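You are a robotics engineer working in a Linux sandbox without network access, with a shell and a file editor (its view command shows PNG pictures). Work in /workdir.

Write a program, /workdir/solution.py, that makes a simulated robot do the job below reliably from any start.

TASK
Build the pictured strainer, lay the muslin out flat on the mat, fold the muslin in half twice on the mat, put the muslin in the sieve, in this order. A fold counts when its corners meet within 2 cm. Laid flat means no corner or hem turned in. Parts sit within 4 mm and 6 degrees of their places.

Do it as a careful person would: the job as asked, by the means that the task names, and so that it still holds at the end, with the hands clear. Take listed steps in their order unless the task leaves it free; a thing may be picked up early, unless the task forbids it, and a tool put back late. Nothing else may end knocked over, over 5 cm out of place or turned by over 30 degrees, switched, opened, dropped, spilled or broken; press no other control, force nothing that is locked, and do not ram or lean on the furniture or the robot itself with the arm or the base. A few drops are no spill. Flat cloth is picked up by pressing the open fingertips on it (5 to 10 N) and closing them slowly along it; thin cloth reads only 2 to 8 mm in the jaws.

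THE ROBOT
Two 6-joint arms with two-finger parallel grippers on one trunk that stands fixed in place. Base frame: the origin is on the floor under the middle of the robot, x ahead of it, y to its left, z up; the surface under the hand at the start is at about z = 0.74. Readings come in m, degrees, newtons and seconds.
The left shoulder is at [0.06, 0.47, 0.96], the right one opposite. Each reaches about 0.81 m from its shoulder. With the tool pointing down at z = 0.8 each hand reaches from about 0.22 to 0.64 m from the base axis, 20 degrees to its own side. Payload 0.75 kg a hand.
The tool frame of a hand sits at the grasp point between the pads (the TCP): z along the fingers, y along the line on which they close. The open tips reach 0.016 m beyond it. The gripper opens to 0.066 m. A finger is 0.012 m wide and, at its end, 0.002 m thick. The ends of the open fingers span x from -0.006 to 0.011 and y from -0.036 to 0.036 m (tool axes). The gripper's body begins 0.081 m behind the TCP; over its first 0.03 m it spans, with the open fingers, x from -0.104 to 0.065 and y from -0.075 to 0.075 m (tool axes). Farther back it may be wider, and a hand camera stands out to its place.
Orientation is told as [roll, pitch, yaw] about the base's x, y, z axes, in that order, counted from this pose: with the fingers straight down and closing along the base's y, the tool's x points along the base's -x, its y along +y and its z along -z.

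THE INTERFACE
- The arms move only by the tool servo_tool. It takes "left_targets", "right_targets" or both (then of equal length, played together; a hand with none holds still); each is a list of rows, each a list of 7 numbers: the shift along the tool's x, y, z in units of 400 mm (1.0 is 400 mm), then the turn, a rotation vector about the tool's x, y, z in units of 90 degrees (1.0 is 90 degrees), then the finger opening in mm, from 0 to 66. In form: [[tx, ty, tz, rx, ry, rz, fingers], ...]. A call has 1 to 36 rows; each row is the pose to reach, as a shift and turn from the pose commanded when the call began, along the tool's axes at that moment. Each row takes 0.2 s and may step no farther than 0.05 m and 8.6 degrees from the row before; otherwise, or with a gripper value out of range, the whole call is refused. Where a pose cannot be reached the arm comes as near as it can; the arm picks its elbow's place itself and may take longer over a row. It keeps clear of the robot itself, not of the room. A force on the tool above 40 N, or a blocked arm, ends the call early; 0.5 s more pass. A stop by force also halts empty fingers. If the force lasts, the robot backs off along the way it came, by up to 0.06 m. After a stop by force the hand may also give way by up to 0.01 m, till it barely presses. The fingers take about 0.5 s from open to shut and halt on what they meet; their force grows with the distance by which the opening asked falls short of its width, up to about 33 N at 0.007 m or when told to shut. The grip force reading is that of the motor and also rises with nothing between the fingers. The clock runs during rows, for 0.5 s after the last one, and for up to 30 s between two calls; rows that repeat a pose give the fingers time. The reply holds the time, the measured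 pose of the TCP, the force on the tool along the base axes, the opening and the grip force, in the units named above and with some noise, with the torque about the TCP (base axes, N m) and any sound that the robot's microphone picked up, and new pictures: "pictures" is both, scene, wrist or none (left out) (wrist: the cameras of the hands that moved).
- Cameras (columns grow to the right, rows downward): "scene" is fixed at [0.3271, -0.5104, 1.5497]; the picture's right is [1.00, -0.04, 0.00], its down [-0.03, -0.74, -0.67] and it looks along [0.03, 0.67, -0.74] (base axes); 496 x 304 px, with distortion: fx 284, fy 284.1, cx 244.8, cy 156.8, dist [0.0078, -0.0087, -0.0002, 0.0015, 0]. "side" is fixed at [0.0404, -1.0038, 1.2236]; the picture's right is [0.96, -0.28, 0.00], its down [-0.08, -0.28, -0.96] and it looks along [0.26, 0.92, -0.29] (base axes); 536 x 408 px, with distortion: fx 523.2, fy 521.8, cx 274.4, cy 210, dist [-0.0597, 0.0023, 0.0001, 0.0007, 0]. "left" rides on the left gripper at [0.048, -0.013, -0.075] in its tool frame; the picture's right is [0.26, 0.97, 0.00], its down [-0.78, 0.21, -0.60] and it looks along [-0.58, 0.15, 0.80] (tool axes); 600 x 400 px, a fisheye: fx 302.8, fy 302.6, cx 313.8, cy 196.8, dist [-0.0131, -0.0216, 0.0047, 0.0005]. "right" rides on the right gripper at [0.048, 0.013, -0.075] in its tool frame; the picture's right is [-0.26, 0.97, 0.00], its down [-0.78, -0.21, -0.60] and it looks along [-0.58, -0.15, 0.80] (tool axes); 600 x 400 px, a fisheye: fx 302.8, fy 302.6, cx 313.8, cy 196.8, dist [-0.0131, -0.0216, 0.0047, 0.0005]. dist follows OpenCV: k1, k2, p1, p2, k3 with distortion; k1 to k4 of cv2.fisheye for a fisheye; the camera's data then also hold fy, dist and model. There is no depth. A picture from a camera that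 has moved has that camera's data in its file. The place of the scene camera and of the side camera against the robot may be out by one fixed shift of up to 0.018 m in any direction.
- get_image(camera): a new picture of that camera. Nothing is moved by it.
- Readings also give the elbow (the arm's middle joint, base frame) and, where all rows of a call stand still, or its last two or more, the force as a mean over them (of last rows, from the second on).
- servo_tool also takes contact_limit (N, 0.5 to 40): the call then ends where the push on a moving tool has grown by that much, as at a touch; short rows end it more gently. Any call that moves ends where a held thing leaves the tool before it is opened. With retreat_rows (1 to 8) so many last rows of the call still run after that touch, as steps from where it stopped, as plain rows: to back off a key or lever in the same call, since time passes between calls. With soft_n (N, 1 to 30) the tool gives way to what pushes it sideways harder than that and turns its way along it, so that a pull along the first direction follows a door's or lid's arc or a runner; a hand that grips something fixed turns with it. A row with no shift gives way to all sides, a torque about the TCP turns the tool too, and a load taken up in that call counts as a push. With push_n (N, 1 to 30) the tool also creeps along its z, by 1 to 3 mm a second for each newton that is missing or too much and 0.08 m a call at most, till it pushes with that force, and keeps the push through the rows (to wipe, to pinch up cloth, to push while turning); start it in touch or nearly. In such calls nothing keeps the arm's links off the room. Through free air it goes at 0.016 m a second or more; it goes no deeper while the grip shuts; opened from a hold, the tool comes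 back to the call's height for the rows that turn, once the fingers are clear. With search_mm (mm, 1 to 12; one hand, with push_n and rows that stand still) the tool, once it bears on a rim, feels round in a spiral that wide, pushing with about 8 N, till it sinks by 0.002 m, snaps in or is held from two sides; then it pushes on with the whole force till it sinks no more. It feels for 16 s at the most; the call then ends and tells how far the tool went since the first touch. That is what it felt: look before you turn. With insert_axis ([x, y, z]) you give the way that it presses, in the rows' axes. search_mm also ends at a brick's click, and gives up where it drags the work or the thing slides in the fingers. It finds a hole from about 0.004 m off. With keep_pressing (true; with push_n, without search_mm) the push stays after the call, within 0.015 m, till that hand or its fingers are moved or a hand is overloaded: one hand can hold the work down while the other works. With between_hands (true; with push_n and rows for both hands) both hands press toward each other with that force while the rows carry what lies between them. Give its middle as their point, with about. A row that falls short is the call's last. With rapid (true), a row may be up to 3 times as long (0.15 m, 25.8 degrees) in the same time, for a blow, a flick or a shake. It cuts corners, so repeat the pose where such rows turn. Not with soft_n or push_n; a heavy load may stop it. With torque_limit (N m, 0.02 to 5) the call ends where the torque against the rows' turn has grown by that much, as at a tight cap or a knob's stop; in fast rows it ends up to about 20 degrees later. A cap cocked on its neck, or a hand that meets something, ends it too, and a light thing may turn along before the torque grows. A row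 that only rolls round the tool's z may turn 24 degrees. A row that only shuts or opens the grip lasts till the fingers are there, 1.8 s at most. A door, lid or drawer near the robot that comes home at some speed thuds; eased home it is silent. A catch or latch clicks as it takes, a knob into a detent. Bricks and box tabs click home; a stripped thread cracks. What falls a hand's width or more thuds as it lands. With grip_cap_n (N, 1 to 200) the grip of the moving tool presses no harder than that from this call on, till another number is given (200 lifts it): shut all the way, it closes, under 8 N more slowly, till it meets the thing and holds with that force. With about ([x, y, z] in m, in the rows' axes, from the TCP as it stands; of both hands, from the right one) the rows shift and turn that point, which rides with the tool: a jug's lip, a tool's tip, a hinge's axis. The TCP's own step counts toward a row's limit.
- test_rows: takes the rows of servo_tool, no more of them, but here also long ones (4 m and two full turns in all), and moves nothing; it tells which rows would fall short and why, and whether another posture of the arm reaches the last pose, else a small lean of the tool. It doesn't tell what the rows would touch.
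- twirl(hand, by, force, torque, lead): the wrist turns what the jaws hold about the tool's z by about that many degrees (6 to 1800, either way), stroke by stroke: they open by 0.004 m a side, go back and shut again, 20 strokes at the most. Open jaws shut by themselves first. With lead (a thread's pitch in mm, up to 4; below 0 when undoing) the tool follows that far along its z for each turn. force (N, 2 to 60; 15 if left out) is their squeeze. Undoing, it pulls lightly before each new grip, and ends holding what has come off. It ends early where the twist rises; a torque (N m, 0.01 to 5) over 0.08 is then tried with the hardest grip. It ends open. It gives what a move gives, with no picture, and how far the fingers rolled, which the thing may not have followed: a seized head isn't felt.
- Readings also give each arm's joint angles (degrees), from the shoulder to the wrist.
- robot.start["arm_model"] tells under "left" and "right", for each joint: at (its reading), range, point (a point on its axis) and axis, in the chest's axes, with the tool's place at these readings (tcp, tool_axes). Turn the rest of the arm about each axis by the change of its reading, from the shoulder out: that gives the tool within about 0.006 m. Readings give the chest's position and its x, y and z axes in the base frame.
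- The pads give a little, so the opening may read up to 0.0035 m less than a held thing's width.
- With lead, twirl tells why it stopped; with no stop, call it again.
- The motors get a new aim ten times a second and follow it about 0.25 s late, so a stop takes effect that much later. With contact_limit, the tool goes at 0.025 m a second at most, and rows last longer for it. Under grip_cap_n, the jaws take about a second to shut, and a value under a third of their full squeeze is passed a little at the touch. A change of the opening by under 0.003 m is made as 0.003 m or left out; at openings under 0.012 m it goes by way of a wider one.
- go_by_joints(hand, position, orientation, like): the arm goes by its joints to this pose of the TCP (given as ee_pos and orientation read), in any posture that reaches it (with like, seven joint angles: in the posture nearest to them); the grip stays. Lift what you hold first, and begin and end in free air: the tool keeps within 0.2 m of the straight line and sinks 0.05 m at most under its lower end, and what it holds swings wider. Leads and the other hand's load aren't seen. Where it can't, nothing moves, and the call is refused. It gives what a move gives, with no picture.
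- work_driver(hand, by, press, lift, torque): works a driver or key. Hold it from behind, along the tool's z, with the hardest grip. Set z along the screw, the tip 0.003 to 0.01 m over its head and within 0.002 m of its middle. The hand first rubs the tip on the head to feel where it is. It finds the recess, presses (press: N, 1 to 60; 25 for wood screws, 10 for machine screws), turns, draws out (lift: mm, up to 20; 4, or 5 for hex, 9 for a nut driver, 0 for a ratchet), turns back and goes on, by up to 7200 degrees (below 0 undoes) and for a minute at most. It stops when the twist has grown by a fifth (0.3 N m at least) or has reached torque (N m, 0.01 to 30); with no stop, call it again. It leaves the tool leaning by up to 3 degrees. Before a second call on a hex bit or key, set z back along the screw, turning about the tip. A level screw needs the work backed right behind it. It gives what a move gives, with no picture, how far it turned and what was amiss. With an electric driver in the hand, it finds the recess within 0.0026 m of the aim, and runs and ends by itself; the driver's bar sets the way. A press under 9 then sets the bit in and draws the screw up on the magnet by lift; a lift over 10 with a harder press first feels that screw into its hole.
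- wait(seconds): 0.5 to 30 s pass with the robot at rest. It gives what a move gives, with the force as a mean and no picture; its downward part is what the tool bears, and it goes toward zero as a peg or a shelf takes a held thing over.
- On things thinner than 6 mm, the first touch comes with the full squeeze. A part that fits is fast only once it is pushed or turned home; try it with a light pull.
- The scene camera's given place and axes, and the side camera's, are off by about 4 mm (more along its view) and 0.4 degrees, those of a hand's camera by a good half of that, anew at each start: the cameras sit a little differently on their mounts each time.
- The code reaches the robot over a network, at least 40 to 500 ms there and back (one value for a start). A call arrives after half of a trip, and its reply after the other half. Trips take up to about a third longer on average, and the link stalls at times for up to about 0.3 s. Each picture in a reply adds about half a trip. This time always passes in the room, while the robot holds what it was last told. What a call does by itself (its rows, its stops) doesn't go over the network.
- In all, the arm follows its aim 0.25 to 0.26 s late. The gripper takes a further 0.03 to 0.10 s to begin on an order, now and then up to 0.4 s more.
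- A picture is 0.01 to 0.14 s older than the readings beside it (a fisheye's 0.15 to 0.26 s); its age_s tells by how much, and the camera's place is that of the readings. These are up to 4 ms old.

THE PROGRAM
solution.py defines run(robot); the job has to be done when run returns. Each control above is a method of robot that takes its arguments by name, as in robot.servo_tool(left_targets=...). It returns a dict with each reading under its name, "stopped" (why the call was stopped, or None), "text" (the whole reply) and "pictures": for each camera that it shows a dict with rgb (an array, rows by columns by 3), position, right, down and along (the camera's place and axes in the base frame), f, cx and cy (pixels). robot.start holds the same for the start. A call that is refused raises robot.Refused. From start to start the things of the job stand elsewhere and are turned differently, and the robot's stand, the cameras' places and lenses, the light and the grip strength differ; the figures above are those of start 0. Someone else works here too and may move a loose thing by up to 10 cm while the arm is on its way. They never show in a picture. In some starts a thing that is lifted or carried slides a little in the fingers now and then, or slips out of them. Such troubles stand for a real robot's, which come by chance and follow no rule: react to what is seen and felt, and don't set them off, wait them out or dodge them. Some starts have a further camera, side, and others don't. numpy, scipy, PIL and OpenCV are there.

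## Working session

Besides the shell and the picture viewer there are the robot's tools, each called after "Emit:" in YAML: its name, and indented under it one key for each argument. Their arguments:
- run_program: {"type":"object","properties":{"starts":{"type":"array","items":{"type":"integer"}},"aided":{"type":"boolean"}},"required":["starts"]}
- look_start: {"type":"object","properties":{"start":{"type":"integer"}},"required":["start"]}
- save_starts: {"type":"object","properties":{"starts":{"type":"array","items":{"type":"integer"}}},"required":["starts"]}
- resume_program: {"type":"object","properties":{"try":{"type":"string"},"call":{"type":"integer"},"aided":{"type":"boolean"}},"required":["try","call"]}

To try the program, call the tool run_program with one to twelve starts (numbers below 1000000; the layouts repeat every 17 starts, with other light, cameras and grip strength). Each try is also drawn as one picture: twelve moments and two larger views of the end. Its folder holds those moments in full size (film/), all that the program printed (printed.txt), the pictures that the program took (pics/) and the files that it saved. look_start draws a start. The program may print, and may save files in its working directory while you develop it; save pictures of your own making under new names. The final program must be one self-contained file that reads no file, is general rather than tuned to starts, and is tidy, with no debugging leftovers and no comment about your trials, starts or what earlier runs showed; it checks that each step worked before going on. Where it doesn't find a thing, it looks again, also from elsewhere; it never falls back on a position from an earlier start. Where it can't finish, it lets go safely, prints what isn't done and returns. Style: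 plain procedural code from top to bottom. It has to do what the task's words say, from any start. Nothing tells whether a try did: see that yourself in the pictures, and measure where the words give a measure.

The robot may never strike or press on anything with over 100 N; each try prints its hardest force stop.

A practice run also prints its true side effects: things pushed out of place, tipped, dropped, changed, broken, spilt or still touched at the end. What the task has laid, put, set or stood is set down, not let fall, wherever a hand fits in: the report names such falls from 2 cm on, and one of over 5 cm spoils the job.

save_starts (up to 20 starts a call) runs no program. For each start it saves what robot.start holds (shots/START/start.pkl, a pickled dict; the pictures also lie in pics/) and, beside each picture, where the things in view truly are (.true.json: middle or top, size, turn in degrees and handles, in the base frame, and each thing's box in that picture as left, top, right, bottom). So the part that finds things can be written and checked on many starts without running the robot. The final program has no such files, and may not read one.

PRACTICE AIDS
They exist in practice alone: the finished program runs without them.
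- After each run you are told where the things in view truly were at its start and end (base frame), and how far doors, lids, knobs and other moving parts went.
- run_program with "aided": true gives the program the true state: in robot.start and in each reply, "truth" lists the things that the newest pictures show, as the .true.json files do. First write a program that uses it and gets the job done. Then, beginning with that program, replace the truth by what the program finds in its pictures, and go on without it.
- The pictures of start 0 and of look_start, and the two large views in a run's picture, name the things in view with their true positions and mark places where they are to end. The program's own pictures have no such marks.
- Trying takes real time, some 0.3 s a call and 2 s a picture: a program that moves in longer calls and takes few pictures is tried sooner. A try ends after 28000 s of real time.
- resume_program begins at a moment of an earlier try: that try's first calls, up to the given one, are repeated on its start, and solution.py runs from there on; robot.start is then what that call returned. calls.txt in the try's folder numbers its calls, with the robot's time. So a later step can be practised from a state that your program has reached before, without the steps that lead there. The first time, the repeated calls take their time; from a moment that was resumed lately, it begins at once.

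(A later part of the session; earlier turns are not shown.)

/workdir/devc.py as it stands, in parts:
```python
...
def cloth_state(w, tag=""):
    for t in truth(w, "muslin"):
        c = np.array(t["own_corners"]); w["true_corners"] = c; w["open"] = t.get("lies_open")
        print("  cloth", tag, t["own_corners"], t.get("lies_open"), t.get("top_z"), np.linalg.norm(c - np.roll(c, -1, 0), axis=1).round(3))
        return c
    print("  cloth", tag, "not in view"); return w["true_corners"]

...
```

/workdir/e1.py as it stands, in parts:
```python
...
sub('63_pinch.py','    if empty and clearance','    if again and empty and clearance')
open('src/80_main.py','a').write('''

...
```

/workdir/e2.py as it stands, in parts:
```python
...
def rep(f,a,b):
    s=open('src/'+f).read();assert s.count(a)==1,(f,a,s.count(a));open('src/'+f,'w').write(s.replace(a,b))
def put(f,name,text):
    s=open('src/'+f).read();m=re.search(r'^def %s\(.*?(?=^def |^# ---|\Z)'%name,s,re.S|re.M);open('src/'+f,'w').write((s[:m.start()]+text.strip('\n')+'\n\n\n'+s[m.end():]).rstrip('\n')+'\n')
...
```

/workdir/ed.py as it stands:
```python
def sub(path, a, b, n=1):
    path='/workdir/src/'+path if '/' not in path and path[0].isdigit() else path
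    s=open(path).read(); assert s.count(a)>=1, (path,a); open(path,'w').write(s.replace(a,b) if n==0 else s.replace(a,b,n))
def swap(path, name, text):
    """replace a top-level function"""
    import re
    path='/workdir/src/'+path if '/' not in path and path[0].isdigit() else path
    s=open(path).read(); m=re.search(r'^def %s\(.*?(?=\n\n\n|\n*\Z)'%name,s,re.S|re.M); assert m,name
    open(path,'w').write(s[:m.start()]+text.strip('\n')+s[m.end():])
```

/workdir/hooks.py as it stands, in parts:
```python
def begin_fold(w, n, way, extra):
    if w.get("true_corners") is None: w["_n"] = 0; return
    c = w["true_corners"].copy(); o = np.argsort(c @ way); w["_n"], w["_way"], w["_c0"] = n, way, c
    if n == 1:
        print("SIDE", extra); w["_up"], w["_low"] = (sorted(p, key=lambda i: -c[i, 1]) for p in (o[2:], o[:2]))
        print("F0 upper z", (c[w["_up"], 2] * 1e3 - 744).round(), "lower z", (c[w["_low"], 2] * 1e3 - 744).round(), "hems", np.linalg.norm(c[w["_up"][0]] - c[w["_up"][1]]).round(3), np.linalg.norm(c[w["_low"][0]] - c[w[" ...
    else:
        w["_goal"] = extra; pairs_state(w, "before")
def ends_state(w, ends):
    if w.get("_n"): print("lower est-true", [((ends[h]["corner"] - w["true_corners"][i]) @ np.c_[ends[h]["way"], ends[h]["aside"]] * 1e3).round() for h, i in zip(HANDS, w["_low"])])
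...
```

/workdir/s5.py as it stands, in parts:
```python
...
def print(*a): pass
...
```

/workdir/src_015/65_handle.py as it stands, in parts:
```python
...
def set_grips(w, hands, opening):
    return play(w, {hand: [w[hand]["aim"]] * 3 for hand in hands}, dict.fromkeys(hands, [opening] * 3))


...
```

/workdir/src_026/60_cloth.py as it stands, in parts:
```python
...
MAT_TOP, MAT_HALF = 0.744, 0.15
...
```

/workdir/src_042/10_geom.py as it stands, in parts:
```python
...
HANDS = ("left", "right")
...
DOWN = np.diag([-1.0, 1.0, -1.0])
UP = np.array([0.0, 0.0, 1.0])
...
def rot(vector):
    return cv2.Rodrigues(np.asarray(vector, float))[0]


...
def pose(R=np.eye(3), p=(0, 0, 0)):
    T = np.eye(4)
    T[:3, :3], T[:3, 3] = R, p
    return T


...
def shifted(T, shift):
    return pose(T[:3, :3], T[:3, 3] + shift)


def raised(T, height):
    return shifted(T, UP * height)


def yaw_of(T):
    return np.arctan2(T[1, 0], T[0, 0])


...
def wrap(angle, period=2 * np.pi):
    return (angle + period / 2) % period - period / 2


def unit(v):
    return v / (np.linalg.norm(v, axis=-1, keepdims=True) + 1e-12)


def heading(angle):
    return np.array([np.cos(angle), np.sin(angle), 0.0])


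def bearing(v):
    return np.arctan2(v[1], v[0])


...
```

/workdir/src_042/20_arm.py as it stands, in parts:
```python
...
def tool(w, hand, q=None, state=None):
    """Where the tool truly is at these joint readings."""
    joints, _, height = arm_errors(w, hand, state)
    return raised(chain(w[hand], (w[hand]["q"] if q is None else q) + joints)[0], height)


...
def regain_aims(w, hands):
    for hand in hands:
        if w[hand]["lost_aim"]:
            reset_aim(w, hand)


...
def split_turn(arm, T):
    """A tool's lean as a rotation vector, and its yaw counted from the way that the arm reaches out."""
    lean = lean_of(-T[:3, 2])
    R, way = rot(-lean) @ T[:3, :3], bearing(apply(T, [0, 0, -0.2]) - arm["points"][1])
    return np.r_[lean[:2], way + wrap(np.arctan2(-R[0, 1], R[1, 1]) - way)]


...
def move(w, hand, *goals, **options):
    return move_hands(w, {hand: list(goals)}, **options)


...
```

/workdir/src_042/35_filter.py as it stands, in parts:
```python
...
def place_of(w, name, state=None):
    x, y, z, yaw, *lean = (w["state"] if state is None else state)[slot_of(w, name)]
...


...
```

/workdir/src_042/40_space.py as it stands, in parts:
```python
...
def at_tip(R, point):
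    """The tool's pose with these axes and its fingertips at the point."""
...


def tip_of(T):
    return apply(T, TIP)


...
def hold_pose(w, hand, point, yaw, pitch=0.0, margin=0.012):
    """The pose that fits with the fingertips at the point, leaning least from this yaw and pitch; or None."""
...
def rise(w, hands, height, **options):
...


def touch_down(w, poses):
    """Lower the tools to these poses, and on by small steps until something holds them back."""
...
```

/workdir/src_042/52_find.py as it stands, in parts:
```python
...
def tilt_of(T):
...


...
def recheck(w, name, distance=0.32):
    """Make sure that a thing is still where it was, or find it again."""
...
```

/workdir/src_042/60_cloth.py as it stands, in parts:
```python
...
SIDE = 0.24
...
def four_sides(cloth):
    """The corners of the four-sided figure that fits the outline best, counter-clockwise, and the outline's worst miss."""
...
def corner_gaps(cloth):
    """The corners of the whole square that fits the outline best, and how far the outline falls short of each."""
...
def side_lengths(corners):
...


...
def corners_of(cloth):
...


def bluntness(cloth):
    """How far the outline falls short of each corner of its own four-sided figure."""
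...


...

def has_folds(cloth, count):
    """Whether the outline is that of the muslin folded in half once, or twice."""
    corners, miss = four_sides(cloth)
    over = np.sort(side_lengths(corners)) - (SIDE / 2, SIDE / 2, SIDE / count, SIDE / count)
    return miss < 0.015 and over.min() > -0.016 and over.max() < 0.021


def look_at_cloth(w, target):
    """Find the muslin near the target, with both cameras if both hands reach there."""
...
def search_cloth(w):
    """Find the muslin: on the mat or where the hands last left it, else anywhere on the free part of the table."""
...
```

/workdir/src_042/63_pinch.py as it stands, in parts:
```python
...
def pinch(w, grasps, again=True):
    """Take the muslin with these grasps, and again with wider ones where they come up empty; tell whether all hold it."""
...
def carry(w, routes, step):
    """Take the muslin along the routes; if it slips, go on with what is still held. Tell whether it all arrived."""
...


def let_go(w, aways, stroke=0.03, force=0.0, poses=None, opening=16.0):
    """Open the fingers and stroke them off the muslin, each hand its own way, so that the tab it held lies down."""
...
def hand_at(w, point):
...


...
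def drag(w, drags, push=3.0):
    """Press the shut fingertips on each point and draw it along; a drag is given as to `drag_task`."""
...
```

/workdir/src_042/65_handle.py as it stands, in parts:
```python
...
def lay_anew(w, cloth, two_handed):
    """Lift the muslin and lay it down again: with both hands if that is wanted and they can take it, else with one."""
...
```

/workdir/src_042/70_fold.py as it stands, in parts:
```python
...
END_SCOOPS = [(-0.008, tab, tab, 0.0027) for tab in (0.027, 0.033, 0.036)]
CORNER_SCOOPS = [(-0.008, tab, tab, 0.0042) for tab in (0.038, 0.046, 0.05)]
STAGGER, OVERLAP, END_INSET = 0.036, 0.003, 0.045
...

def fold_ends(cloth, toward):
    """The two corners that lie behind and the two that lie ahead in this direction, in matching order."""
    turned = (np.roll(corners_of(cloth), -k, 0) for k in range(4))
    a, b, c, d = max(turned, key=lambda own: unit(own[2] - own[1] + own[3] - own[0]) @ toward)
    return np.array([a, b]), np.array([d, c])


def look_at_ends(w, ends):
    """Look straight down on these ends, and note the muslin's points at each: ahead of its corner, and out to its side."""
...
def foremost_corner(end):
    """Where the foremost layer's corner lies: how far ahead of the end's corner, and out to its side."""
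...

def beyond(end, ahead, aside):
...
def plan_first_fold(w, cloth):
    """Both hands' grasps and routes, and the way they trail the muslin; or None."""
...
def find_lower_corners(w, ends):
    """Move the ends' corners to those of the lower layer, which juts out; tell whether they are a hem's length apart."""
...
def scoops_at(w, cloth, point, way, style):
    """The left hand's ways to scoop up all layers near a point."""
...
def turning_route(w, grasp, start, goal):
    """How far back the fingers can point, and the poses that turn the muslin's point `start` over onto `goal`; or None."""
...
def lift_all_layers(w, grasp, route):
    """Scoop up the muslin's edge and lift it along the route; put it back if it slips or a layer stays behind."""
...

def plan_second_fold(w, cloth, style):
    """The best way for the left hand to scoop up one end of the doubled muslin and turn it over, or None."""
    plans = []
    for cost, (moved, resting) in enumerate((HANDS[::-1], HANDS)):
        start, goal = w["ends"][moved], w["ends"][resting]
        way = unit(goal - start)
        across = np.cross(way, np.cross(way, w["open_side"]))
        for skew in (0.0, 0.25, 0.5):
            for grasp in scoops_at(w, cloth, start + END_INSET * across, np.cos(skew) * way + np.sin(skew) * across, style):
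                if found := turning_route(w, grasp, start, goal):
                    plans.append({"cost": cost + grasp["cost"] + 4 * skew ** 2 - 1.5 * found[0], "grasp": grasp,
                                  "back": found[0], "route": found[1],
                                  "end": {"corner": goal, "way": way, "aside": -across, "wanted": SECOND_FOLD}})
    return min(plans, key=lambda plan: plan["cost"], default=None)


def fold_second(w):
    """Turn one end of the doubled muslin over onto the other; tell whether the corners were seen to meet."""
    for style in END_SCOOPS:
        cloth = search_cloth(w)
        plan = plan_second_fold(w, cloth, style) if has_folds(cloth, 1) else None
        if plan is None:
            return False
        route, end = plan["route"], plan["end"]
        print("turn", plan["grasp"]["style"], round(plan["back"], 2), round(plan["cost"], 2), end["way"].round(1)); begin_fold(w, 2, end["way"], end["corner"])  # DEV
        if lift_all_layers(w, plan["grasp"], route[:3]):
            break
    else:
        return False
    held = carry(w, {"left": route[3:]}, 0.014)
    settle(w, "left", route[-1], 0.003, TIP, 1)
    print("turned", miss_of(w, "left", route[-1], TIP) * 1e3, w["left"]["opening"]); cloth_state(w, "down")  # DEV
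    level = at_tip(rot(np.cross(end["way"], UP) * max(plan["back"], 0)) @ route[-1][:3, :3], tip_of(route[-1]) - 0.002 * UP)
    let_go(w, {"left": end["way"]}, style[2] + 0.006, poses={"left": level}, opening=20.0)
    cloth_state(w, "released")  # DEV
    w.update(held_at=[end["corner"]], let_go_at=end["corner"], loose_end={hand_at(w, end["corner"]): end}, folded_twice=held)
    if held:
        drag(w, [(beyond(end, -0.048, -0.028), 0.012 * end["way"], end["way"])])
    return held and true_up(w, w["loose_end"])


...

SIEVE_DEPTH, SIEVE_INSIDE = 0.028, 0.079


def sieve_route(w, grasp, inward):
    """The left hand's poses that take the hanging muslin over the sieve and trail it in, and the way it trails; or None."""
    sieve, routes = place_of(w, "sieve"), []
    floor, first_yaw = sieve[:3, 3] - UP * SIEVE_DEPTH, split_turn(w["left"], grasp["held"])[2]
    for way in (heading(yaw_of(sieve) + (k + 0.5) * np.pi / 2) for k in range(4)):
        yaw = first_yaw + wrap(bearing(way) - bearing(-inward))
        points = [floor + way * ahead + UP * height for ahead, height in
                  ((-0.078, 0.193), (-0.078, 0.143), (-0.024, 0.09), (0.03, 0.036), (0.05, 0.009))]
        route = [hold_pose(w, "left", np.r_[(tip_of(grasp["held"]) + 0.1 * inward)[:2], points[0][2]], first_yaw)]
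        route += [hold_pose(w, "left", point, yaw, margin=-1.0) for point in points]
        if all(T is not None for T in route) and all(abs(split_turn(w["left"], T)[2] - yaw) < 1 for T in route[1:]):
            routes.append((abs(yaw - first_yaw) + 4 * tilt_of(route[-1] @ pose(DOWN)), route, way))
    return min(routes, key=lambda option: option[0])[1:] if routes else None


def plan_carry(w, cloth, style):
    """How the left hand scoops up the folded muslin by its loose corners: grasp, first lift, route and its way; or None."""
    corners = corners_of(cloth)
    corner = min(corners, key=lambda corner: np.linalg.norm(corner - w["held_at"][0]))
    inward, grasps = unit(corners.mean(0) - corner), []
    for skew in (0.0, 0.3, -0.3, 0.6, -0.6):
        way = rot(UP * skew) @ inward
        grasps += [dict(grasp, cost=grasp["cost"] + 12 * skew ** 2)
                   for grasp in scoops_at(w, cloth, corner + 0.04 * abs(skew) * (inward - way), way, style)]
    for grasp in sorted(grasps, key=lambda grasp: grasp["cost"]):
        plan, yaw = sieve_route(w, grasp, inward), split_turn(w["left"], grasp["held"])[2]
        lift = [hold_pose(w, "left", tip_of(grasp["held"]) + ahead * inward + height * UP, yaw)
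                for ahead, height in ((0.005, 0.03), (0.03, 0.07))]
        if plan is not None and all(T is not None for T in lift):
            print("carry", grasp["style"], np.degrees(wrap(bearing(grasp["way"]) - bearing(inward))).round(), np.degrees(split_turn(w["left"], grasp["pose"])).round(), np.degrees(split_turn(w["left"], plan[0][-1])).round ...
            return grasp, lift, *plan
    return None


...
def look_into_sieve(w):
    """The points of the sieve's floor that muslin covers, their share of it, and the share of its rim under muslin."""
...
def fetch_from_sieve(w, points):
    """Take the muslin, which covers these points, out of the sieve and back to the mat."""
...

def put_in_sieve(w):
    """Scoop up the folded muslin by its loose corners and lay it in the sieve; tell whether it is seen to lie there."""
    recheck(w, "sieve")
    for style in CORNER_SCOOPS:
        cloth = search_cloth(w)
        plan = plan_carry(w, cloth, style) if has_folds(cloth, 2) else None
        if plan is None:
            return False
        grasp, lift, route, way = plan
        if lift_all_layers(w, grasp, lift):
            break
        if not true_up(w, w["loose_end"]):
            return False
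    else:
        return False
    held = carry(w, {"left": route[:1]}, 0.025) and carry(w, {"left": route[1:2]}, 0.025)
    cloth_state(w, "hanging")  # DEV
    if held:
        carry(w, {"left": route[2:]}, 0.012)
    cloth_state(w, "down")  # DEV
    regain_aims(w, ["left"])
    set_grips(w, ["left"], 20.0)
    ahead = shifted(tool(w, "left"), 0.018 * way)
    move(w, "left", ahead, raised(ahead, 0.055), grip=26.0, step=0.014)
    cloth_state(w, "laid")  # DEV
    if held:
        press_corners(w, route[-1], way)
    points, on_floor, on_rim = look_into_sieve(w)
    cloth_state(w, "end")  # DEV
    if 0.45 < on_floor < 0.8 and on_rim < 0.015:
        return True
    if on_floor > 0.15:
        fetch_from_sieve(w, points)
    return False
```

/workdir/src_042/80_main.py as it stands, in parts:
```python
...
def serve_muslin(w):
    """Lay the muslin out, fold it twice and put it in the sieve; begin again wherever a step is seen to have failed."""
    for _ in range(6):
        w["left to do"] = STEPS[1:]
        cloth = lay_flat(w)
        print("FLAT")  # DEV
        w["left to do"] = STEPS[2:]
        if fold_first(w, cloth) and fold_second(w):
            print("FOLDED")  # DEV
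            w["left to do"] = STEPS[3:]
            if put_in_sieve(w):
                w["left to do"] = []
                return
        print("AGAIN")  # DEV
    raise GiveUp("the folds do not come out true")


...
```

```bash
cd /workdir && cat e2.py; for f in runs/04[12]_*/log.txt; do grep -A3 -E "\] seen 0\.[23]" $f | grep -B2 "F2 seen" | grep -E "\] seen|F2 seen" | sed -e 's/gaps.*\] \[/[/' -e 's/.*\] seen//' -e 's/.*F2 seen.*spread/spread/' | paste - - | sed "s/^/${f:6:2} ${f:14:2}/"; done
```

```text
from ed import *
import re
def cut(f,name):
    s=open('src/'+f).read();m=re.search(r'^def %s\(.*?(?=^def |^# ---|\Z)'%name,s,re.S|re.M);open('src/'+f,'w').write(s[:m.start()]+s[m.end():])
def rep(f,a,b):
    s=open('src/'+f).read();assert s.count(a)==1,(f,a,s.count(a));open('src/'+f,'w').write(s.replace(a,b))
def put(f,name,text):
    s=open('src/'+f).read();m=re.search(r'^def %s\(.*?(?=^def |^# ---|\Z)'%name,s,re.S|re.M);open('src/'+f,'w').write((s[:m.start()]+text.strip('\n')+'\n\n\n'+s[m.end():]).rstrip('\n')+'\n')
if __name__=='__main__':
    P,H,F,C='63_pinch.py','65_handle.py','70_fold.py','60_cloth.py'
    rep(P,'''    tilt = np.cross(way, UP) * lower / (inner - outer) * (1.0 if level else 0.4)
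    return [{"hand": hand, "cost": cost, "way": way, "style": style, "pose": T,''','''    tilt = np.cross(way, UP) * lower / (inner - outer) * (1.0 if level else 0.4)
    return [{"hand": hand, "cost": cost + 0.5 * (lower > 0.002 and not level), "way": way, "style": style, "pose": T,''')
    put(P,'closing_pose','''
def closing_pose(grasp, opening):
    """The pose at this opening. On several layers the tool tips as it closes, so that the outer finger stays on the mat."""
    T, lower = between(grasp["held"], grasp["pose"], opening / opening_for(grasp)), 1000 * grasp["style"][3]
    tilt = min(lower / max(opening, 1.0), 0.2) - lower / opening_for(grasp) if lower > 2 else 0.0
    return at_tip(rot(np.cross(grasp["way"], UP) * tilt) @ T[:3, :3], tip_of(T))
''')
    for n in ('smoothing_stroke','smoothing_pose','smooth_corners'): cut(H,n)
    rep(H,'SMOOTHING, SMOOTH_PUSH = (0.001, 0.059, 0.059, -0.002), 4.0\n','DEEP_RIDGE = (0.028, 0.066, 0.047, 0.0)\n')
    put(H,'mend_corners','''
def draw_corners_out(w, cloth):
    """Draw the corners that fall short of the whole square out to it."""
    corners, gaps = corner_gaps(cloth)
    drags = []
    for corner in corners[gaps > np.minimum(0.007, gaps.max() - 0.001)]:
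        inward = unit(corners.mean(0) - corner)
        edge = np.r_[min(cloth["outline"], key=lambda point: np.linalg.norm(point - corner[:2])), MAT_TOP]
        drags.append((edge + 0.012 * inward, corner - edge - 0.006 * inward, inward))
    print("mend", [(d[0][:2].round(3), (d[1][:2] * 1e3).round()) for d in drags])  # DEV
    drag(w, drags)
''')
    put(H,'lay_flat','''
def lay_flat(w):
    """Work on the muslin until it lies flat on the mat, and give its outline."""
    drawn, near_misses = False, 0
    for _ in range(40):
        cloth = search_cloth(w)
        corners, gaps = corner_gaps(cloth)
        on_mat = min(on_mat_by(w, corner) for corner in corners) > -0.01
        if on_mat and lies_flat(cloth, 0.0105 if near_misses < 3 else 0.0135):
            return cloth
        drawn = not drawn and on_mat and cloth["share"] > 0.985 and gaps.max() < 0.025
        if drawn:
            draw_corners_out(w, cloth)
            continue
        near_misses += cloth["share"] > 0.8
        in_reach = cloth["middle"][1] > place_of(w, "mat")[1, 3] - 0.2
        plan = choose_spread(w, cloth) if in_reach and not w["folded_twice"] and near_misses < 8 else None
        if plan: print("plan", round(plan["score"], 1), plan["hem"], plan["way"], round(plan["swing"], 1))  # DEV
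        if plan:
            spread_out(w, cloth, plan)
        else:
            draw_out(w, cloth)
            near_misses = 0
    raise GiveUp("the muslin does not lie flat")
''')
    put(H,'draw_out','''
def draw_out(w, cloth):
    """Lift the muslin by its loose corner if it is folded, else by the tip that hung lowest, and lay it out over the mat."""
    style, last = (DEEP_RIDGE, -20.0) if w["folded_twice"] else (SCOOP, 8.0)
    options = [(jut["turn"] + 2 * jut["likeness"] - 0.3 * (grasp["cost"] + skew ** 2) - is_near(jut, w["missed_at"])
                + last * np.linalg.norm(jut["point"] - w["let_go_at"]) * w["on_mat"] + w["chance"].uniform(0, 0.2), grasp)
               for hand in HANDS for jut in jutting_points(cloth) for skew in (0.0, 0.5, -0.5)
               for grasp in edge_grasps(w, hand, cloth, jut["point"], heading(jut["inward"] + skew), style)]
    for _, grasp in sorted(options, key=lambda option: -option[0]):
        route = trail_route(w, grasp["hand"], grasp["held"])
        if route is not None:
            trail_out(w, grasp, route)
            return
    w["folded_twice"] = False
''')
    rep(H,'w.update(held_at=[], missed_at=[], on_mat=True)','w.update(held_at=[], missed_at=[], on_mat=True, folded_twice=False)')
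    rep(P,'''    set_grips(w, aways, min(opening, 16.0))
''','''    w["let_go_at"] = np.mean([tip_of(T) for T in poses.values()], 0)
    set_grips(w, aways, min(opening, 16.0))
''')
    rep(H,'''+ 3.4 * again
            pairs += [(score, dict(zip(HANDS, pair)), hem) for''','''
                score += 3.4 * again * (cloth["share"] > 0.93 and not w["same_hem"])
            pairs += [(score, dict(zip(HANDS, pair)), hem) for''')
    rep(H,'** 2) \n','** 2)\n')
    rep(H,'''    w.update(held_at=[tip_of(tool(w, hand)) for hand in HANDS], missed_at=[])
''','''    w.update(same_hem=all(is_near(jut, w["held_at"]) for jut in plan["pair"].values()), missed_at=[],
             held_at=[tip_of(tool(w, hand)) for hand in HANDS])
''')
    rep(C,'cloth["share"] > 1.0 and','cloth["share"] > 0.995 and')
    rep(F,'0.0028) for tab','0.0027) for tab');rep(F,'0.0046) for tab','0.0042) for tab')
    rep(F,'STAGGER, OVERLAP, END_INSET = 0.036, 0.005, 0.045\n','''STAGGER, OVERLAP, END_INSET = 0.036, 0.003, 0.045
# Where the top layer is to end (ahead, aside), how far off it may be, and how far inside its corner it is drawn back.
FIRST_FOLD = {"left": ((0.002, 0.001), (0.004, 0.007), (0.04, 0.027)), "right": ((0.002, -0.006), (0.004, 0.007), (0.04, 0.027))}
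SECOND_FOLD = ((0.007, -0.002), (0.006, 0.013), (0.006, 0.013))
''')
    put(F,'true_up','''
def true_up(w, ends):
    """Draw the top layer out until it shows at these ends, and then to its place; tell whether it lies there."""
    shown = set()
    for extra in (0.0, 0.002, 0.004, 0.005, 0.005, 0.006):
        look_at_ends(w, ends)
        drags = []
        for hand, end in ends.items():
            corner, (place, leeway, inset) = np.array(foremost_corner(end)), end["wanted"]
            print("overhang", hand, (corner * 1e3).round(1))  # DEV
            if corner.min() < -0.035:
                return False
            if corner[0] < 0.005 and hand not in shown:
                drags.append((beyond(end, *corner - (0.04, 0.027)), 0.012 * end["way"], end["way"]))
                continue
            shown.add(hand)
            back, out = max(corner[0] - place[0], 0.0), corner[1] - place[1]
            if back > leeway[0] + extra or abs(out) > leeway[1] + extra:
                shift = -back * end["way"] - (out + 6 * inset[0] * back) * end["aside"]
                drags.append((beyond(end, *corner - inset), shift, end["way"]))
        if not drags:
            return True
        drag(w, drags)
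    return False
''')
    cut(F,'pat')
    rep(F,'''def middle_routes(w, hand, middle, spoke, way, trail):
    """Ways for a hand to lift a point of the fold line, swing round and trail both halves down: (grasp, poses)."""
    swing, end = wrap(bearing(trail) - bearing(way)), place_of(w, "mat")[:3, 3] + 0.052 * trail
''','''def strip_places(w, trail):
    """Places for the middle of the doubled muslin; the best leave the left hand upright and on the mat for what follows."""
    along, costs = np.cross(UP, trail), []
    for ahead, aside in itertools.product(np.arange(-0.01, 0.035, 0.01), np.arange(-0.04, 0.005, 0.01)):
        middle = place_of(w, "mat")[:3, 3] + ahead * trail + aside * along
        loose, moved = middle - 0.06 * trail + 0.13 * along, middle - 0.06 * trail - 0.12 * along
        scoop = at_tip(tool_axes(bearing(along - trail) - np.pi / 2, 0.0, -0.1), loose + 0.01 * (trail - along))
        shortfalls = (0.026 - on_mat_by(w, loose), 0.01 - on_mat_by(w, moved), -0.01 - on_mat_by(w, moved + 0.12 * trail),
                      0.016 - room_left(arm_balls(w, "left", scoop)[3:], w["blocks"].values()),
                      np.linalg.norm((moved + END_INSET * trail - w["left"]["points"][1])[:2]) - 0.585)
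        costs.append((np.sum(np.maximum(shortfalls, 0) ** 2) + 0.02 * (ahead ** 2 + aside ** 2), middle))
    return [middle for _, middle in sorted(costs, key=lambda option: option[0])]


def middle_routes(w, hand, middle, spoke, way, trail, end):
    """Ways for a hand to lift a point of the fold line, swing round and trail both halves down: (grasp, poses)."""
    swing = wrap(bearing(trail) - bearing(way))
''')
    put(F,'plan_first_fold','''
def plan_first_fold(w, cloth):
    """Both hands' grasps and routes, and the way they trail the muslin; or None."""
    behind, ahead = fold_ends(cloth, heading(yaw_of(lay_frame(w))))
    way = unit((ahead - behind).sum(0))
    right, left = sorted((behind + ahead) / 2 - STAGGER / 2 * way, key=lambda point: point[1])
    for turn, choice in ((-0.7, 0), (-0.55, 0), (-0.7, 4), (-0.4, 0), (-0.55, 10)):
        trail = heading(turn)
        end = strip_places(w, trail)[choice] + 0.058 * trail
        for reach in ((0.36, -0.36), (0.4, -0.4), (0.39, -0.43), (0.36, -0.45), (0.3, -0.3)):
            options = [middle_routes(w, hand, (left + right) / 2, own * (left - right), way, trail, end)
                       for hand, own in zip(HANDS, reach)]
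            for both in sorted(itertools.product(*options), key=lambda both: both[0][0]["cost"] + both[1][0]["cost"]):
                grasps, routes = (dict(zip(HANDS, own)) for own in zip(*both))
                if tightest(w, {hand: grasps[hand]["pose"] for hand in HANDS}, routes) > 0.004:
                    print("fold plan", turn, choice, reach, ((end - 0.058 * trail - place_of(w, "mat")[:3, 3]) @ np.c_[trail, np.cross(UP, trail)] * 1e3).round(), [np.degrees(split_turn(w[h], T)).round() for h in HANDS for T in (grasps[h]["pose"], routes[h][3], routes[h][-1])])  # DEV
                    return grasps, routes, trail
    return None


def find_lower_corners(w, ends):
    """Move the ends' corners to those of the lower layer, which juts out; tell whether they are a hem's length apart."""
    look_at_ends(w, ends)
    choices = []
    for end in ends.values():
        ahead, aside = foremost_corner(end)
        widest = end["points"][end["points"][:, 0] > ahead - 0.022, 1].max()
        choices.append([(0.0, beyond(end, ahead, aside)), (0.004, beyond(end, ahead, widest))])
    miss, first, second = min(((abs(np.linalg.norm(a - b) - SIDE) + doubt_a + doubt_b, a, b)
                               for (doubt_a, a), (doubt_b, b) in itertools.product(*choices)), key=lambda option: option[0])
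    for end, corner in zip(ends.values(), (first, second)):
        end["corner"] = corner
    return miss < 0.02
''')
    put(F,'fold_first','''
def fold_first(w, cloth):
    """Lift the flat muslin along its middle line, trail it down and true it up; tell whether the corners were seen to meet."""
    plan = plan_first_fold(w, cloth)
    if plan is None:
        w["same_hem"] = True
        draw_out(w, cloth)
        return False
    grasps, routes, way = plan
    begin_fold(w, 1, -grasps["left"]["way"], 1); w["_way"] = -way  # DEV
    if not pinch(w, grasps):
        return False
    carry(w, {hand: routes[hand][:4] for hand in HANDS}, 0.025)
    held = carry(w, {hand: routes[hand][4:] for hand in HANDS}, 0.018)
    w["held_at"], w["open_side"] = [tip_of(tool(w, hand)) for hand in HANDS], -way
    let_go(w, dict.fromkeys(HANDS, way), 0.024)
    closed, hem = fold_ends(search_cloth(w), -way)
    lengths = (closed - hem) @ way
    ends = {hand: {"corner": hem[k], "way": -way, "aside": unit(hem[k] - hem[1 - k]), "wanted": FIRST_FOLD[hand],
                   "short": 0.03 + np.clip(lengths[k] - 0.133, -0.012, 0.015)} for hand, k in zip(HANDS, np.argsort(-hem[:, 1]))}
    print("lengths", lengths)  # DEV
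    if not held or np.abs(lengths - 0.134).max() > 0.03 or not find_lower_corners(w, ends):
        return False
    print("lower", np.linalg.norm(ends["left"]["corner"] - ends["right"]["corner"]), [(h, e["corner"].round(4), round(e["short"] * 1e3)) for h, e in ends.items()]); ends_state(w, ends)  # DEV
    drag(w, [(beyond(end, -0.035 - end["short"], -0.028), -(end["short"] + 0.012) * way, way) for end in ends.values()])
    if not true_up(w, ends):
        return False
    w["ends"] = {hand: beyond(end, *np.percentile(end["points"], 99.7, axis=0)) for hand, end in ends.items()}
    cloth_state(w, "trued")  # DEV
    drag(w, [(beyond(end, -0.011, -0.013), np.zeros(3), end["way"]) for end in ends.values()], 5.0)
    return True
''')
    rep(F,'> 0.2 * zone.sum()','> 0.5 * zone.sum()')
    rep(F,'''"back": found[0], "route": found[1], "end": {"corner": goal, "way": way, "aside": -across}})''','''"back": found[0], "route": found[1],
                                  "end": {"corner": goal, "way": way, "aside": -across, "wanted": SECOND_FOLD}})''')
    rep(F,'''    w["held_at"], w["loose_end"] = [end["corner"]], {hand_at(w, end["corner"]): end}
    done = held and true_up(w, w["loose_end"], 0.007)
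    cloth_state(w, "trued"); pat(w, w["loose_end"]); cloth_state(w, "patted")  # DEV
    return done
''','''    w.update(held_at=[end["corner"]], let_go_at=end["corner"], loose_end={hand_at(w, end["corner"]): end}, folded_twice=held)
    if held:
        drag(w, [(beyond(end, -0.048, -0.028), 0.012 * end["way"], end["way"])])
    return held and true_up(w, w["loose_end"])
''')
    rep(F,'true_up(w, w["loose_end"], 0.007)','true_up(w, w["loose_end"])')
    rep(F,'''    move(w, "left", ahead, raised(ahead, 0.1), grip=26.0, step=0.014)
    cloth_state(w, "laid"); sieve_pat(w, route[-1], way)  # DEV
''','''    move(w, "left", ahead, raised(ahead, 0.055), grip=26.0, step=0.014)
    cloth_state(w, "laid")  # DEV
    if held:
        press_corners(w, route[-1], way)
''')
    rep(F,'''def look_into_sieve(w):''','''def press_corners(w, T, way):
    """Stroke down the tab by which the muslin was set in the sieve at T."""
    move(w, "left", shifted(T, 0.05 * UP - 0.012 * way), grip=0.0)
    move(w, "left", shifted(T, 0.015 * UP - 0.004 * way), shifted(T, 0.006 * UP + 0.018 * way), step=0.01)
    touch_down(w, {"left": shifted(T, 0.02 * way)})
    rise(w, ["left"], 0.07)


def look_into_sieve(w):''')
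41 52 0.271 0.0119 [0.1247 0.1327 0.1251 0.1207] [ 3.  4. 14.  2.] 0	spread 14 planar 12
41 52 0.279 0.0094 [0.127  0.1308 0.1262 0.1253] [ 5.  5. 10.  0.] 0	spread 18 planar 15
41 52 0.282 0.01 [0.1268 0.1307 0.1296 0.1254] [ 5.  4. 11.  2.] 0	spread 19 planar 16
41 53 0.277 0.0104 [0.1306 0.1291 0.1214 0.1289] [ 4.  7. 11.  6.] 0	spread 28 planar 28
41 53 0.292 0.0127 [0.1269 0.1329 0.1295 0.1357] [ 2.  8. 16. 13.] 0	spread 31 planar 31
41 55 0.274 0.0053 [0.1241 0.1137 0.1263 0.1408] [3. 1. 1. 8.] 0	spread 23 planar 17
41 57 0.269 0.0087 [0.1251 0.1202 0.1268 0.129 ] [ 4.  2.  3. 12.] 0	spread 18 planar 18
41 59 0.27 0.0065 [0.1263 0.1406 0.1204 0.1149] [5. 5. 7. 2.] 0	spread 12 planar 12
41 60 0.277 0.0084 [0.1205 0.1278 0.1296 0.1305] [ 0.  4. 12.  9.] 0	spread 27 planar 26
41 61 0.264 0.0076 [0.124  0.1306 0.1204 0.1182] [2. 3. 1. 5.] 0	spread 18 planar 18
41 61 0.274 0.0112 [0.1274 0.1264 0.1304 0.124 ] [ 5.  2. 12. 13.] 0	spread 26 planar 22
41 62 0.29 0.0118 [0.13   0.1277 0.1283 0.1368] [ 6.  5. 11. 14.] 0	spread 36 planar 36
41 62 0.312 0.0131 [0.1442 0.1356 0.1253 0.1393] [13. 10. 14. 14.] 0	spread 39 planar 39
42 63 0.263 0.0044 [0.1237 0.1248 0.1195 0.1262] [5. 6. 4. 4.] 0	spread 19 planar 18
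42 63 0.257 0.0051 [0.1236 0.1259 0.1169 0.1231] [5. 7. 5. 2.] 0	spread 26 planar 25
42 64 0.27 0.0107 [0.1242 0.1307 0.1205 0.1261] [ 4.  2.  3. 12.] 0	spread 25 planar 25
42 64 0.27 0.0113 [0.1249 0.1313 0.1325 0.1141] [ 1.  5. 13.  6.] 0	spread 22 planar 22
42 64 0.291 0.0139 [0.1422 0.1353 0.1176 0.1297] [ 9. 13. 13.  4.] 0	spread 34 planar 33
42 65 0.273 0.0107 [0.1236 0.1332 0.1185 0.1269] [4. 4. 1. 6.] 0	spread 30 planar 26
42 66 0.264 0.005 [0.1228 0.1241 0.1237 0.1245] [3. 3. 5. 7.] 0	spread 24 planar 23
42 67 0.259 0.0073 [0.1298 0.1124 0.1332 0.1154] [ 2.  5.  1. 10.] 0	spread 52 planar 52
42 69 0.251 0.0053 [0.1261 0.119  0.1229 0.1159] [4. 2. 3. 8.] 0	spread 19 planar 19
42 69 0.241 0.0057 [0.1268 0.1151 0.1184 0.1134] [5. 2. 4. 8.] 0	spread 20 planar 20
42 69 0.253 0.0096 [0.1297 0.1297 0.1275 0.1018] [ 1.  6. 10.  6.] 0	spread 24 planar 24
42 70 0.255 0.0045 [0.1249 0.1229 0.1207 0.1177] [2. 3. 3. 6.] 0	spread 15 planar 14
42 71 0.257 0.003 [0.1237 0.121  0.1212 0.1219] [4. 3. 2. 4.] 0	spread 14 planar 13
42 71 0.256 0.0051 [0.125  0.1183 0.1232 0.122 ] [5. 2. 6. 7.] 0	spread 16 planar 6
42 73 0.272 0.0131 [0.129  0.1236 0.1174 0.1339] [ 5.  4. 11. 12.] 0	spread 22 planar 21
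42 73 0.266 0.0146 [0.1315 0.1188 0.119  0.1316] [ 5.  7. 15. 11.] 0	spread 31 planar 31
42 73 0.289 0.0201 [0.1435 0.1312 0.1148 0.1376] [ 7. 14. 23. 13.] 0	spread 49 planar 49
```

```bash
cd /workdir && cat > e5.py <<'EOF'
from e2 import *
P,H,F,C,M='63_pinch.py','65_handle.py','70_fold.py','60_cloth.py','80_main.py'
put(C,'lies_flat','''
def lies_flat(cloth, slack):
    """Whether the outline is the muslin's whole square, with no corner short or blunt."""
    return (cloth["share"] > 1.03 - 4 * slack and side_lengths(corners_of(cloth)).min() > SIDE - 0.007
            and corner_gaps(cloth)[1].max() < 0.0115 + slack and bluntness(cloth).max() < 0.0105 + slack)
''')
put(C,'has_folds','''
def has_folds(cloth, count):
    """Whether the outline is that of the muslin folded in half once, or twice."""
    corners, miss = four_sides(cloth)
    over = np.sort(side_lengths(corners)) - (SIDE / 2, SIDE / 2, SIDE / count, SIDE / count)
    return (miss < 0.015 and cloth["share"] < 0.5 ** count + 0.036
            and bool(np.all((over > -0.016) & (over < (0.011, 0.011, 0.021, 0.021)))))
''')
put(H,'draw_corners_out','''
def draw_corners_out(w, cloth, corners, short):
    """Draw the muslin out to those of these four corners that are marked as short."""
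    sides, drags = unit(np.roll(corners, -1, 0) - corners), []
    for corner, inward in zip(corners[short], unit(sides - np.roll(sides, 1, 0))[short]):
        edge = np.r_[min(cloth["outline"], key=lambda point: np.linalg.norm(point - corner[:2])), MAT_TOP]
        drags.append((edge + 0.012 * inward, corner - edge - 0.006 * inward, inward))
    print("mend", [(d[0][:2].round(3), (d[1][:2] * 1e3).round()) for d in drags])  # DEV
    drag(w, drags)
''')
rep(H,'lies_flat(cloth, 0.0105 if near_misses < 3 else 0.0135)','lies_flat(cloth, 0.0 if near_misses < 3 else 0.003)')
rep(H,'draw_corners_out(w, cloth)\n','draw_corners_out(w, cloth, corners, gaps > min(0.007, gaps.max() - 0.001))\n')
s=open('src/'+F).read(); a=s.index('CORNER_SCOOPS ='); b=s.index('def fold_ends')
open('src/'+F,'w').write(s[:a]+'''STAGGER, OVERLAP, END_INSET = 0.042, 0.011, 0.045
# Where the top layer is to end (ahead, aside), how far off it may be, and how far inside its corner it is drawn back.
FIRST_FOLD = {"left": ((0.002, 0.001), (0.004, 0.007), (0.04, 0.027)),
              "right": ((-0.001, -0.005), (0.006, 0.007), (0.04, 0.027))}
SECOND_FOLD = ((0.003, -0.001), (0.005, 0.008), (0.007, 0.014))


'''+s[b:])
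put(F,'true_up','''
def true_up(w, ends):
    """Draw the top layer out until it shows at these ends, and then to its place; tell whether it lies there."""
    corrections = {}
    for turn in range(8):
        look_at_ends(w, ends)
        drags = []
        for hand, end in ends.items():
            corner, (place, leeway, inset) = np.array(foremost_corner(end)), end["wanted"]
            print("overhang", hand, (corner * 1e3).round(1))  # DEV
            if corner.min() < -0.035:
                return False
            if corner[0] < 0.0055 and hand not in corrections:
                behind = max(0.043 - 0.007 * turn, 0.02)
                drags.append((beyond(end, *corner - (behind, 0.027)), 0.012 * end["way"] + 0.002 * end["aside"], end["way"]))
                continue
            back, out = max(corner[0] - place[0], 0.0), corner[1] - place[1]
            extra = 0.002 * min(corrections.setdefault(hand, 0), 2)
            if back > leeway[0] + extra or abs(out) > leeway[1] + extra:
                corrections[hand] += 1
                shift = -back * end["way"] - (out + 6 * inset[0] * back) * end["aside"]
                drags.append((beyond(end, *corner - inset), shift, end["way"]))
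        if not drags or max(corrections.values(), default=0) > 3:
            return not drags
        drag(w, drags)
    return False
''')
put(F,'fold_first','''
def fold_first(w, cloth):
    """Lift the flat muslin along its middle line, trail it down and true it up. Give the fold's ends if its corners meet."""
    plan = plan_first_fold(w, cloth)
    if plan is None:
        lay_anew(w, cloth, True)
        return None
    grasps, routes, way = plan
    begin_fold(w, 1, -grasps["left"]["way"], 1); w["_way"] = w["open_side"] = -way  # DEV
    if not pinch(w, grasps):
        return None
    carry(w, {hand: routes[hand][:4] for hand in HANDS}, 0.025)
    held = carry(w, {hand: routes[hand][4:] for hand in HANDS}, 0.018)
    w["held_at"] = [tip_of(tool(w, hand)) for hand in HANDS]
    let_go(w, dict.fromkeys(HANDS, way), 0.024)
    cloth = search_cloth(w)
    closed, hem = fold_ends(cloth, -way)
    lengths, corners = (closed - hem) @ way, corners_of(cloth)
    print("lengths", lengths)  # DEV
    if not held or np.abs(lengths - 0.135).max() > 0.03:
        return None
    draw_corners_out(w, cloth, corners, (bluntness(cloth) > 0.013) & ((corners - cloth["middle"]) @ way < 0))
    ends = {hand: {"corner": hem[k], "way": -way, "aside": unit(hem[k] - hem[1 - k]), "wanted": FIRST_FOLD[hand],
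                   "short": 0.028 + np.clip(0.8 * (lengths[k] - 0.133), -0.012, 0.015)}
            for hand, k in zip(HANDS, np.argsort(-hem[:, 1]))}
    if not find_lower_corners(w, ends):
        return None
    print("lower", np.linalg.norm(ends["left"]["corner"] - ends["right"]["corner"]), [(h, e["corner"].round(4), round(e["short"] * 1e3)) for h, e in ends.items()]); ends_state(w, ends)  # DEV
    drag(w, [(beyond(end, -0.035 - end["short"], -0.028), (end["short"] + 0.012) * (0.06 * end["aside"] - way), way)
             for end in ends.values()])
    if not true_up(w, ends):
        return None
    cloth_state(w, "trued")  # DEV
    drag(w, [(beyond(end, -0.011, -0.013), np.zeros(3), end["way"]) for end in ends.values()], 5.0)
    return ends
''')
put(F,'plan_second_fold','''
def plan_second_fold(w, cloth, ends, style):
    """The best way for the left hand to scoop up one end of the doubled muslin and turn it over, or None."""
    corners = {hand: beyond(end, *np.percentile(end["points"], 99.7, axis=0)) for hand, end in ends.items()}
    plans = []
    for cost, (moved, resting) in enumerate((HANDS[::-1], HANDS)):
        start, goal = corners[moved], corners[resting]
        way = unit(goal - start)
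        across = np.cross(way, np.cross(way, ends[moved]["way"]))
        for skew in (0.0, 0.25, 0.5):
            for grasp in scoops_at(w, cloth, start + END_INSET * across, np.cos(skew) * way + np.sin(skew) * across, style):
                if found := turning_route(w, grasp, start, goal - 0.005 * across):
                    plans.append({"cost": cost + grasp["cost"] + 4 * skew ** 2 - 1.5 * found[0], "grasp": grasp,
                                  "back": found[0], "route": found[1],
                                  "end": {"corner": goal, "way": way, "aside": -across, "wanted": SECOND_FOLD}})
    return min(plans, key=lambda plan: plan["cost"], default=None)
''')
rep(F,'def fold_second(w):','def fold_second(w, ends):')
rep(F,'''        cloth = search_cloth(w)
        plan = plan_second_fold(w, cloth, style) if''','''        look_at_ends(w, ends)
        cloth = search_cloth(w)
        plan = plan_second_fold(w, cloth, ends, style) if''')
rep(F,'''    w.update(held_at=[end["corner"]], let_go_at=end["corner"], loose_end={hand_at(w, end["corner"]): end}, folded_twice=held)
    if held:
        drag(w, [(beyond(end, -0.048, -0.028), 0.012 * end["way"], end["way"])])
''','''    w.update(held_at=[end["corner"]], let_go_at=end["corner"], loose_end={hand_at(w, end["corner"]): end}, folded_twice=held)
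''')
rep(F,'> 0.5 * zone.sum()','> 0.4 * zone.sum()')
rep(F,'SIEVE_DEPTH, SIEVE_INSIDE = 0.028, 0.079\n','''SIEVE_DEPTH, SIEVE_INSIDE = 0.028, 0.079
PACKET_SCOOPS = [(-0.008, tab, tab, 0.0042) for tab in (0.04, 0.048, 0.034)]
PACKET_INSET = 0.045
''')
put(F,'sieve_route','''
def sieve_route(w, grasp, middle):
    """The left hand's poses that take the hanging muslin over the sieve and trail it in, and how far they swing it; or None."""
    sieve, first, routes = place_of(w, "sieve"), tip_of(grasp["held"]), []
    floor, first_yaw = sieve[:3, 3] - UP * SIEVE_DEPTH, split_turn(w["left"], grasp["held"])[2]
    for inward in (heading(yaw_of(sieve) + k * np.pi / 2) for k in range(4)):
        swing = wrap(bearing(inward) - bearing(grasp["way"]))
        end = floor + rot(UP * swing) @ (first - middle) * [1, 1, 0] - 0.003 * inward
        points = [end + behind * inward + height * UP for behind, height in
                  ((0.062, 0.16), (0.066, 0.1), (0.078, 0.085), (0.042, 0.055), (0.012, 0.026), (0.0, 0.009))]
        route = [hold_pose(w, "left", np.r_[(first + 0.1 * grasp["way"])[:2], points[0][2]], first_yaw)]
        route += [hold_pose(w, "left", point, first_yaw + swing, margin=-1.0) for point in points]
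        if all(T is not None for T in route) and all(abs(split_turn(w["left"], T)[2] - first_yaw - swing) < 1 for T in route[1:]):
            routes.append((abs(swing) + 4 * tilt_of(route[-1] @ pose(DOWN)), route, swing))
    return min(routes, key=lambda option: option[0])[1:] if routes else None
''')
put(F,'plan_carry','''
def plan_carry(w, cloth, style):
    """How the left hand scoops up the folded muslin by a loose edge and takes it to the sieve; or None."""
    corners = corners_of(cloth)
    loose, *neighbours, _ = sorted(corners, key=lambda corner: np.linalg.norm(corner - w["held_at"][0]))
    grasps = [grasp for along, inward in itertools.permutations(unit(neighbours - loose))
              for grasp in scoops_at(w, cloth, loose + PACKET_INSET * along, inward, style)]
    for grasp in sorted(grasps, key=lambda grasp: grasp["cost"]):
        found, yaw = sieve_route(w, grasp, corners.mean(0)), split_turn(w["left"], grasp["held"])[2]
        lift = [hold_pose(w, "left", tip_of(grasp["held"]) + ahead * grasp["way"] + height * UP, yaw)
                for ahead, height in ((0.008, 0.03), (0.04, 0.065))]
        if found is not None and all(T is not None for T in lift):
            print("carry", grasp["style"], grasp["way"].round(1), round(grasp["cost"], 2), np.degrees(split_turn(w["left"], grasp["pose"])).round(), np.degrees(split_turn(w["left"], found[0][-1])).round())  # DEV
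            turn = rot(UP * found[1])
            return {"grasp": grasp, "lift": lift, "route": found[0], "way": -turn @ grasp["way"],
                    "loose": turn @ (loose - corners.mean(0))}
    return None
''')
put(F,'press_corners','''
def press_corners(w, plan):
    """Stroke down the loose corners of the muslin that this plan has laid in the sieve."""
    floor, way = place_of(w, "sieve")[:3, 3] - UP * SIEVE_DEPTH, plan["way"]
    T = at_tip(plan["route"][-1][:3, :3], floor + 0.64 * plan["loose"] + 0.009 * UP)
    move(w, "left", shifted(T, 0.05 * UP - 0.03 * way), grip=0.0)
    move(w, "left", shifted(T, 0.015 * UP - 0.022 * way), shifted(T, 0.006 * UP - 0.002 * way), step=0.01)
    touch_down(w, {"left": T})
    rise(w, ["left"], 0.07)
''')
put(F,'put_in_sieve','''
def put_in_sieve(w):
    """Scoop up the folded muslin by a loose edge and lay it in the sieve; tell whether it is seen to lie there."""
    recheck(w, "sieve")
    for style in PACKET_SCOOPS:
        cloth = search_cloth(w)
        plan = plan_carry(w, cloth, style) if has_folds(cloth, 2) else None
        if plan is None:
            return False
        if lift_all_layers(w, plan["grasp"], plan["lift"]):
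            break
    else:
        return False
    route = plan["route"]
    held = carry(w, {"left": route[:1]}, 0.025) and carry(w, {"left": route[1:2]}, 0.025)
    cloth_state(w, "hanging")  # DEV
    if held:
        carry(w, {"left": route[2:]}, 0.012)
    cloth_state(w, "down")  # DEV
    regain_aims(w, ["left"])
    set_grips(w, ["left"], 20.0)
    ahead = shifted(tool(w, "left"), 0.026 * plan["way"])
    move(w, "left", ahead, raised(ahead, 0.055), grip=24.0, step=0.012)
    cloth_state(w, "laid")  # DEV
    if held:
        press_corners(w, plan)
    points, on_floor, on_rim = look_into_sieve(w)
    cloth_state(w, "end")  # DEV
    if 0.45 < on_floor < 0.8 and on_rim < 0.015:
        return True
    if on_floor > 0.15:
        fetch_from_sieve(w, points)
    return False
''')
rep(F,'''    w.update(held_at=[end["corner"]], let_go_at=end["corner"], loose_end={hand_at(w, end["corner"]): end}, folded_twice=held)
    return held and true_up(w, w["loose_end"])''','''    w.update(held_at=[end["corner"]], let_go_at=end["corner"], folded_twice=held)
    return held and true_up(w, {hand_at(w, end["corner"]): end})''')
rep(M,'''        if fold_first(w, cloth) and fold_second(w):''','''        ends = fold_first(w, cloth)
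        if ends and fold_second(w, ends):''')
EOF
python3 e5.py && grep -n "loose_end\|open_side\|\"ends\"" src/*.py && sed -n '/^def new_world/,/^def /p' src/*.py; cat fake5.py | head -60
```

```text
src/70_fold.py:154:    begin_fold(w, 1, -grasps["left"]["way"], 1); w["_way"] = w["open_side"] = -way  # DEV
def new_world(robot):
    start = robot.start
    w = {"robot": robot, "state": np.zeros(26), "doubt": spread(ARM_DOUBT, ARM_DOUBT), "slots": {}, "blocks": {},
         "found": set(), "chance": np.random.default_rng(0), "held_at": [], "missed_at": [], "let_go_at": np.zeros(3),
         "on_mat": False, "same_hem": False, "folded_twice": False}
    for hand in HANDS:
        w[hand] = new_arm(start, hand)
    take_readings(w, start)
    for hand in HANDS:
        picture = start["pictures"][hand]
        left, _, right = np.linalg.svd(np.c_[picture["right"], picture["down"], picture["along"]])
        w[hand]["mount"] = inv(w[hand]["read"]) @ pose(left @ right, picture["position"])
        w[hand]["aim"] = w[hand]["read"]
    return w


def slot_of(w, name):
"""whole cloth job on the stand-in: fake5.py K..."""
import fake,sys,os,numpy as np
from fake import *
def rect(c,a,hx,hy): return (apply(upright(*c[:2],0,a),[[-hx,-hy,0],[hx,-hy,0],[hx,hy,0],[-hx,hy,0]])[:,:2])
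def hook(name,fn):
    if name not in G: return
    f=G[name]
    def g(w,*a,**k):
        r=f(w,*a,**k);fn(w,r,*a);return r
    G[name]=g
S={}
def setp(w,p): F=S['F'];F.polys=[np.array(p)-F.T['mat'][0]['centre'][:2]];F.n=1
M=lambda w:place_of(w,'mat')[:2,3]
hook('draw_out',lambda w,r,*a:setp(w,np.array(POLY[2])+M(w)))
hook('spread_out',lambda w,r,*a:setp(w,rect(lay_frame(w)[:2,3],yaw_of(lay_frame(w)),.123,.123)))
def released(w,r,*a):
    n=w.get('_n',0)
    if n==1:
        c=np.mean(w['held_at'],0)+.02*-w['open_side'];o=w['open_side'];p=np.cross(UP,o)*.121
        S['P']=np.array([c+p,c-p,c-p+.138*o,c+p+.138*o]);setp(w,S['P'][:,:2])
    if n==2:
        c=w['_goal'];y=w['_way'];o=w['open_side'];P=np.array([c+.009*y,c+.009*y-.122*o,c-.115*y-.122*o,c-.115*y])[:,:2]
        S['P']=None;setp(w,P if cross2(P[1]-P[0],P[2]-P[1])>0 else P[::-1])
hook('let_go',released)
def dragged(w,r,drags,*a):
    if w['_n']==1 and drags and S.get('P') is not None:
        d=np.mean([v[1] for v in drags],0)@w['open_side'];S['P'][:2]+=d/2*w['open_side'];S['P'][2:]+=(d-.036*(d>.03))*w['open_side'];setp(w,S['P'][:,:2])
hook('drag',dragged)
def spread(w,r,*a):
    setp(w,rect(lay_frame(w)[:2,3],yaw_of(lay_frame(w)),.123,.123))
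    if os.environ.get('FAR'): w['held_at']=[lay_frame(w)[:3,3]+[.1,0,0]]
    else: w['held_at']=[lay_frame(w)[:3,3]-[.1,0,0]]
hook('spread_out',spread)
G['layer_left']=lambda *a:False
G['recheck']=lambda *a:None
_lis=G['look_into_sieve']
G['look_into_sieve']=lambda w:(_lis(w) and place_of(w,'sieve')[None,:2,3],.6,0.)
class F3(Fake):
    def servo_tool(s,**k):
        n=s.n;r=Fake.servo_tool(s,**k);s.n=n;return r
os.makedirs('/tmp/fk',exist_ok=True);os.chdir('/tmp/fk')
for k in map(int,sys.argv[1:]):
    G['_LOG'].clear();G['_OUT'].clear();G['_NOW']['t']=0;print('start',k);S['F']=F3(k,POLY);G['run'](S['F'])
    print('\n'.join(l[:230] for l in G['_OUT'] if any(t in l for t in os.environ.get('SHOW','] turn ,FOLD,TIGHT,strokes,SIEVE,SIDE,overhang,] carry,rror').split(','))))
```

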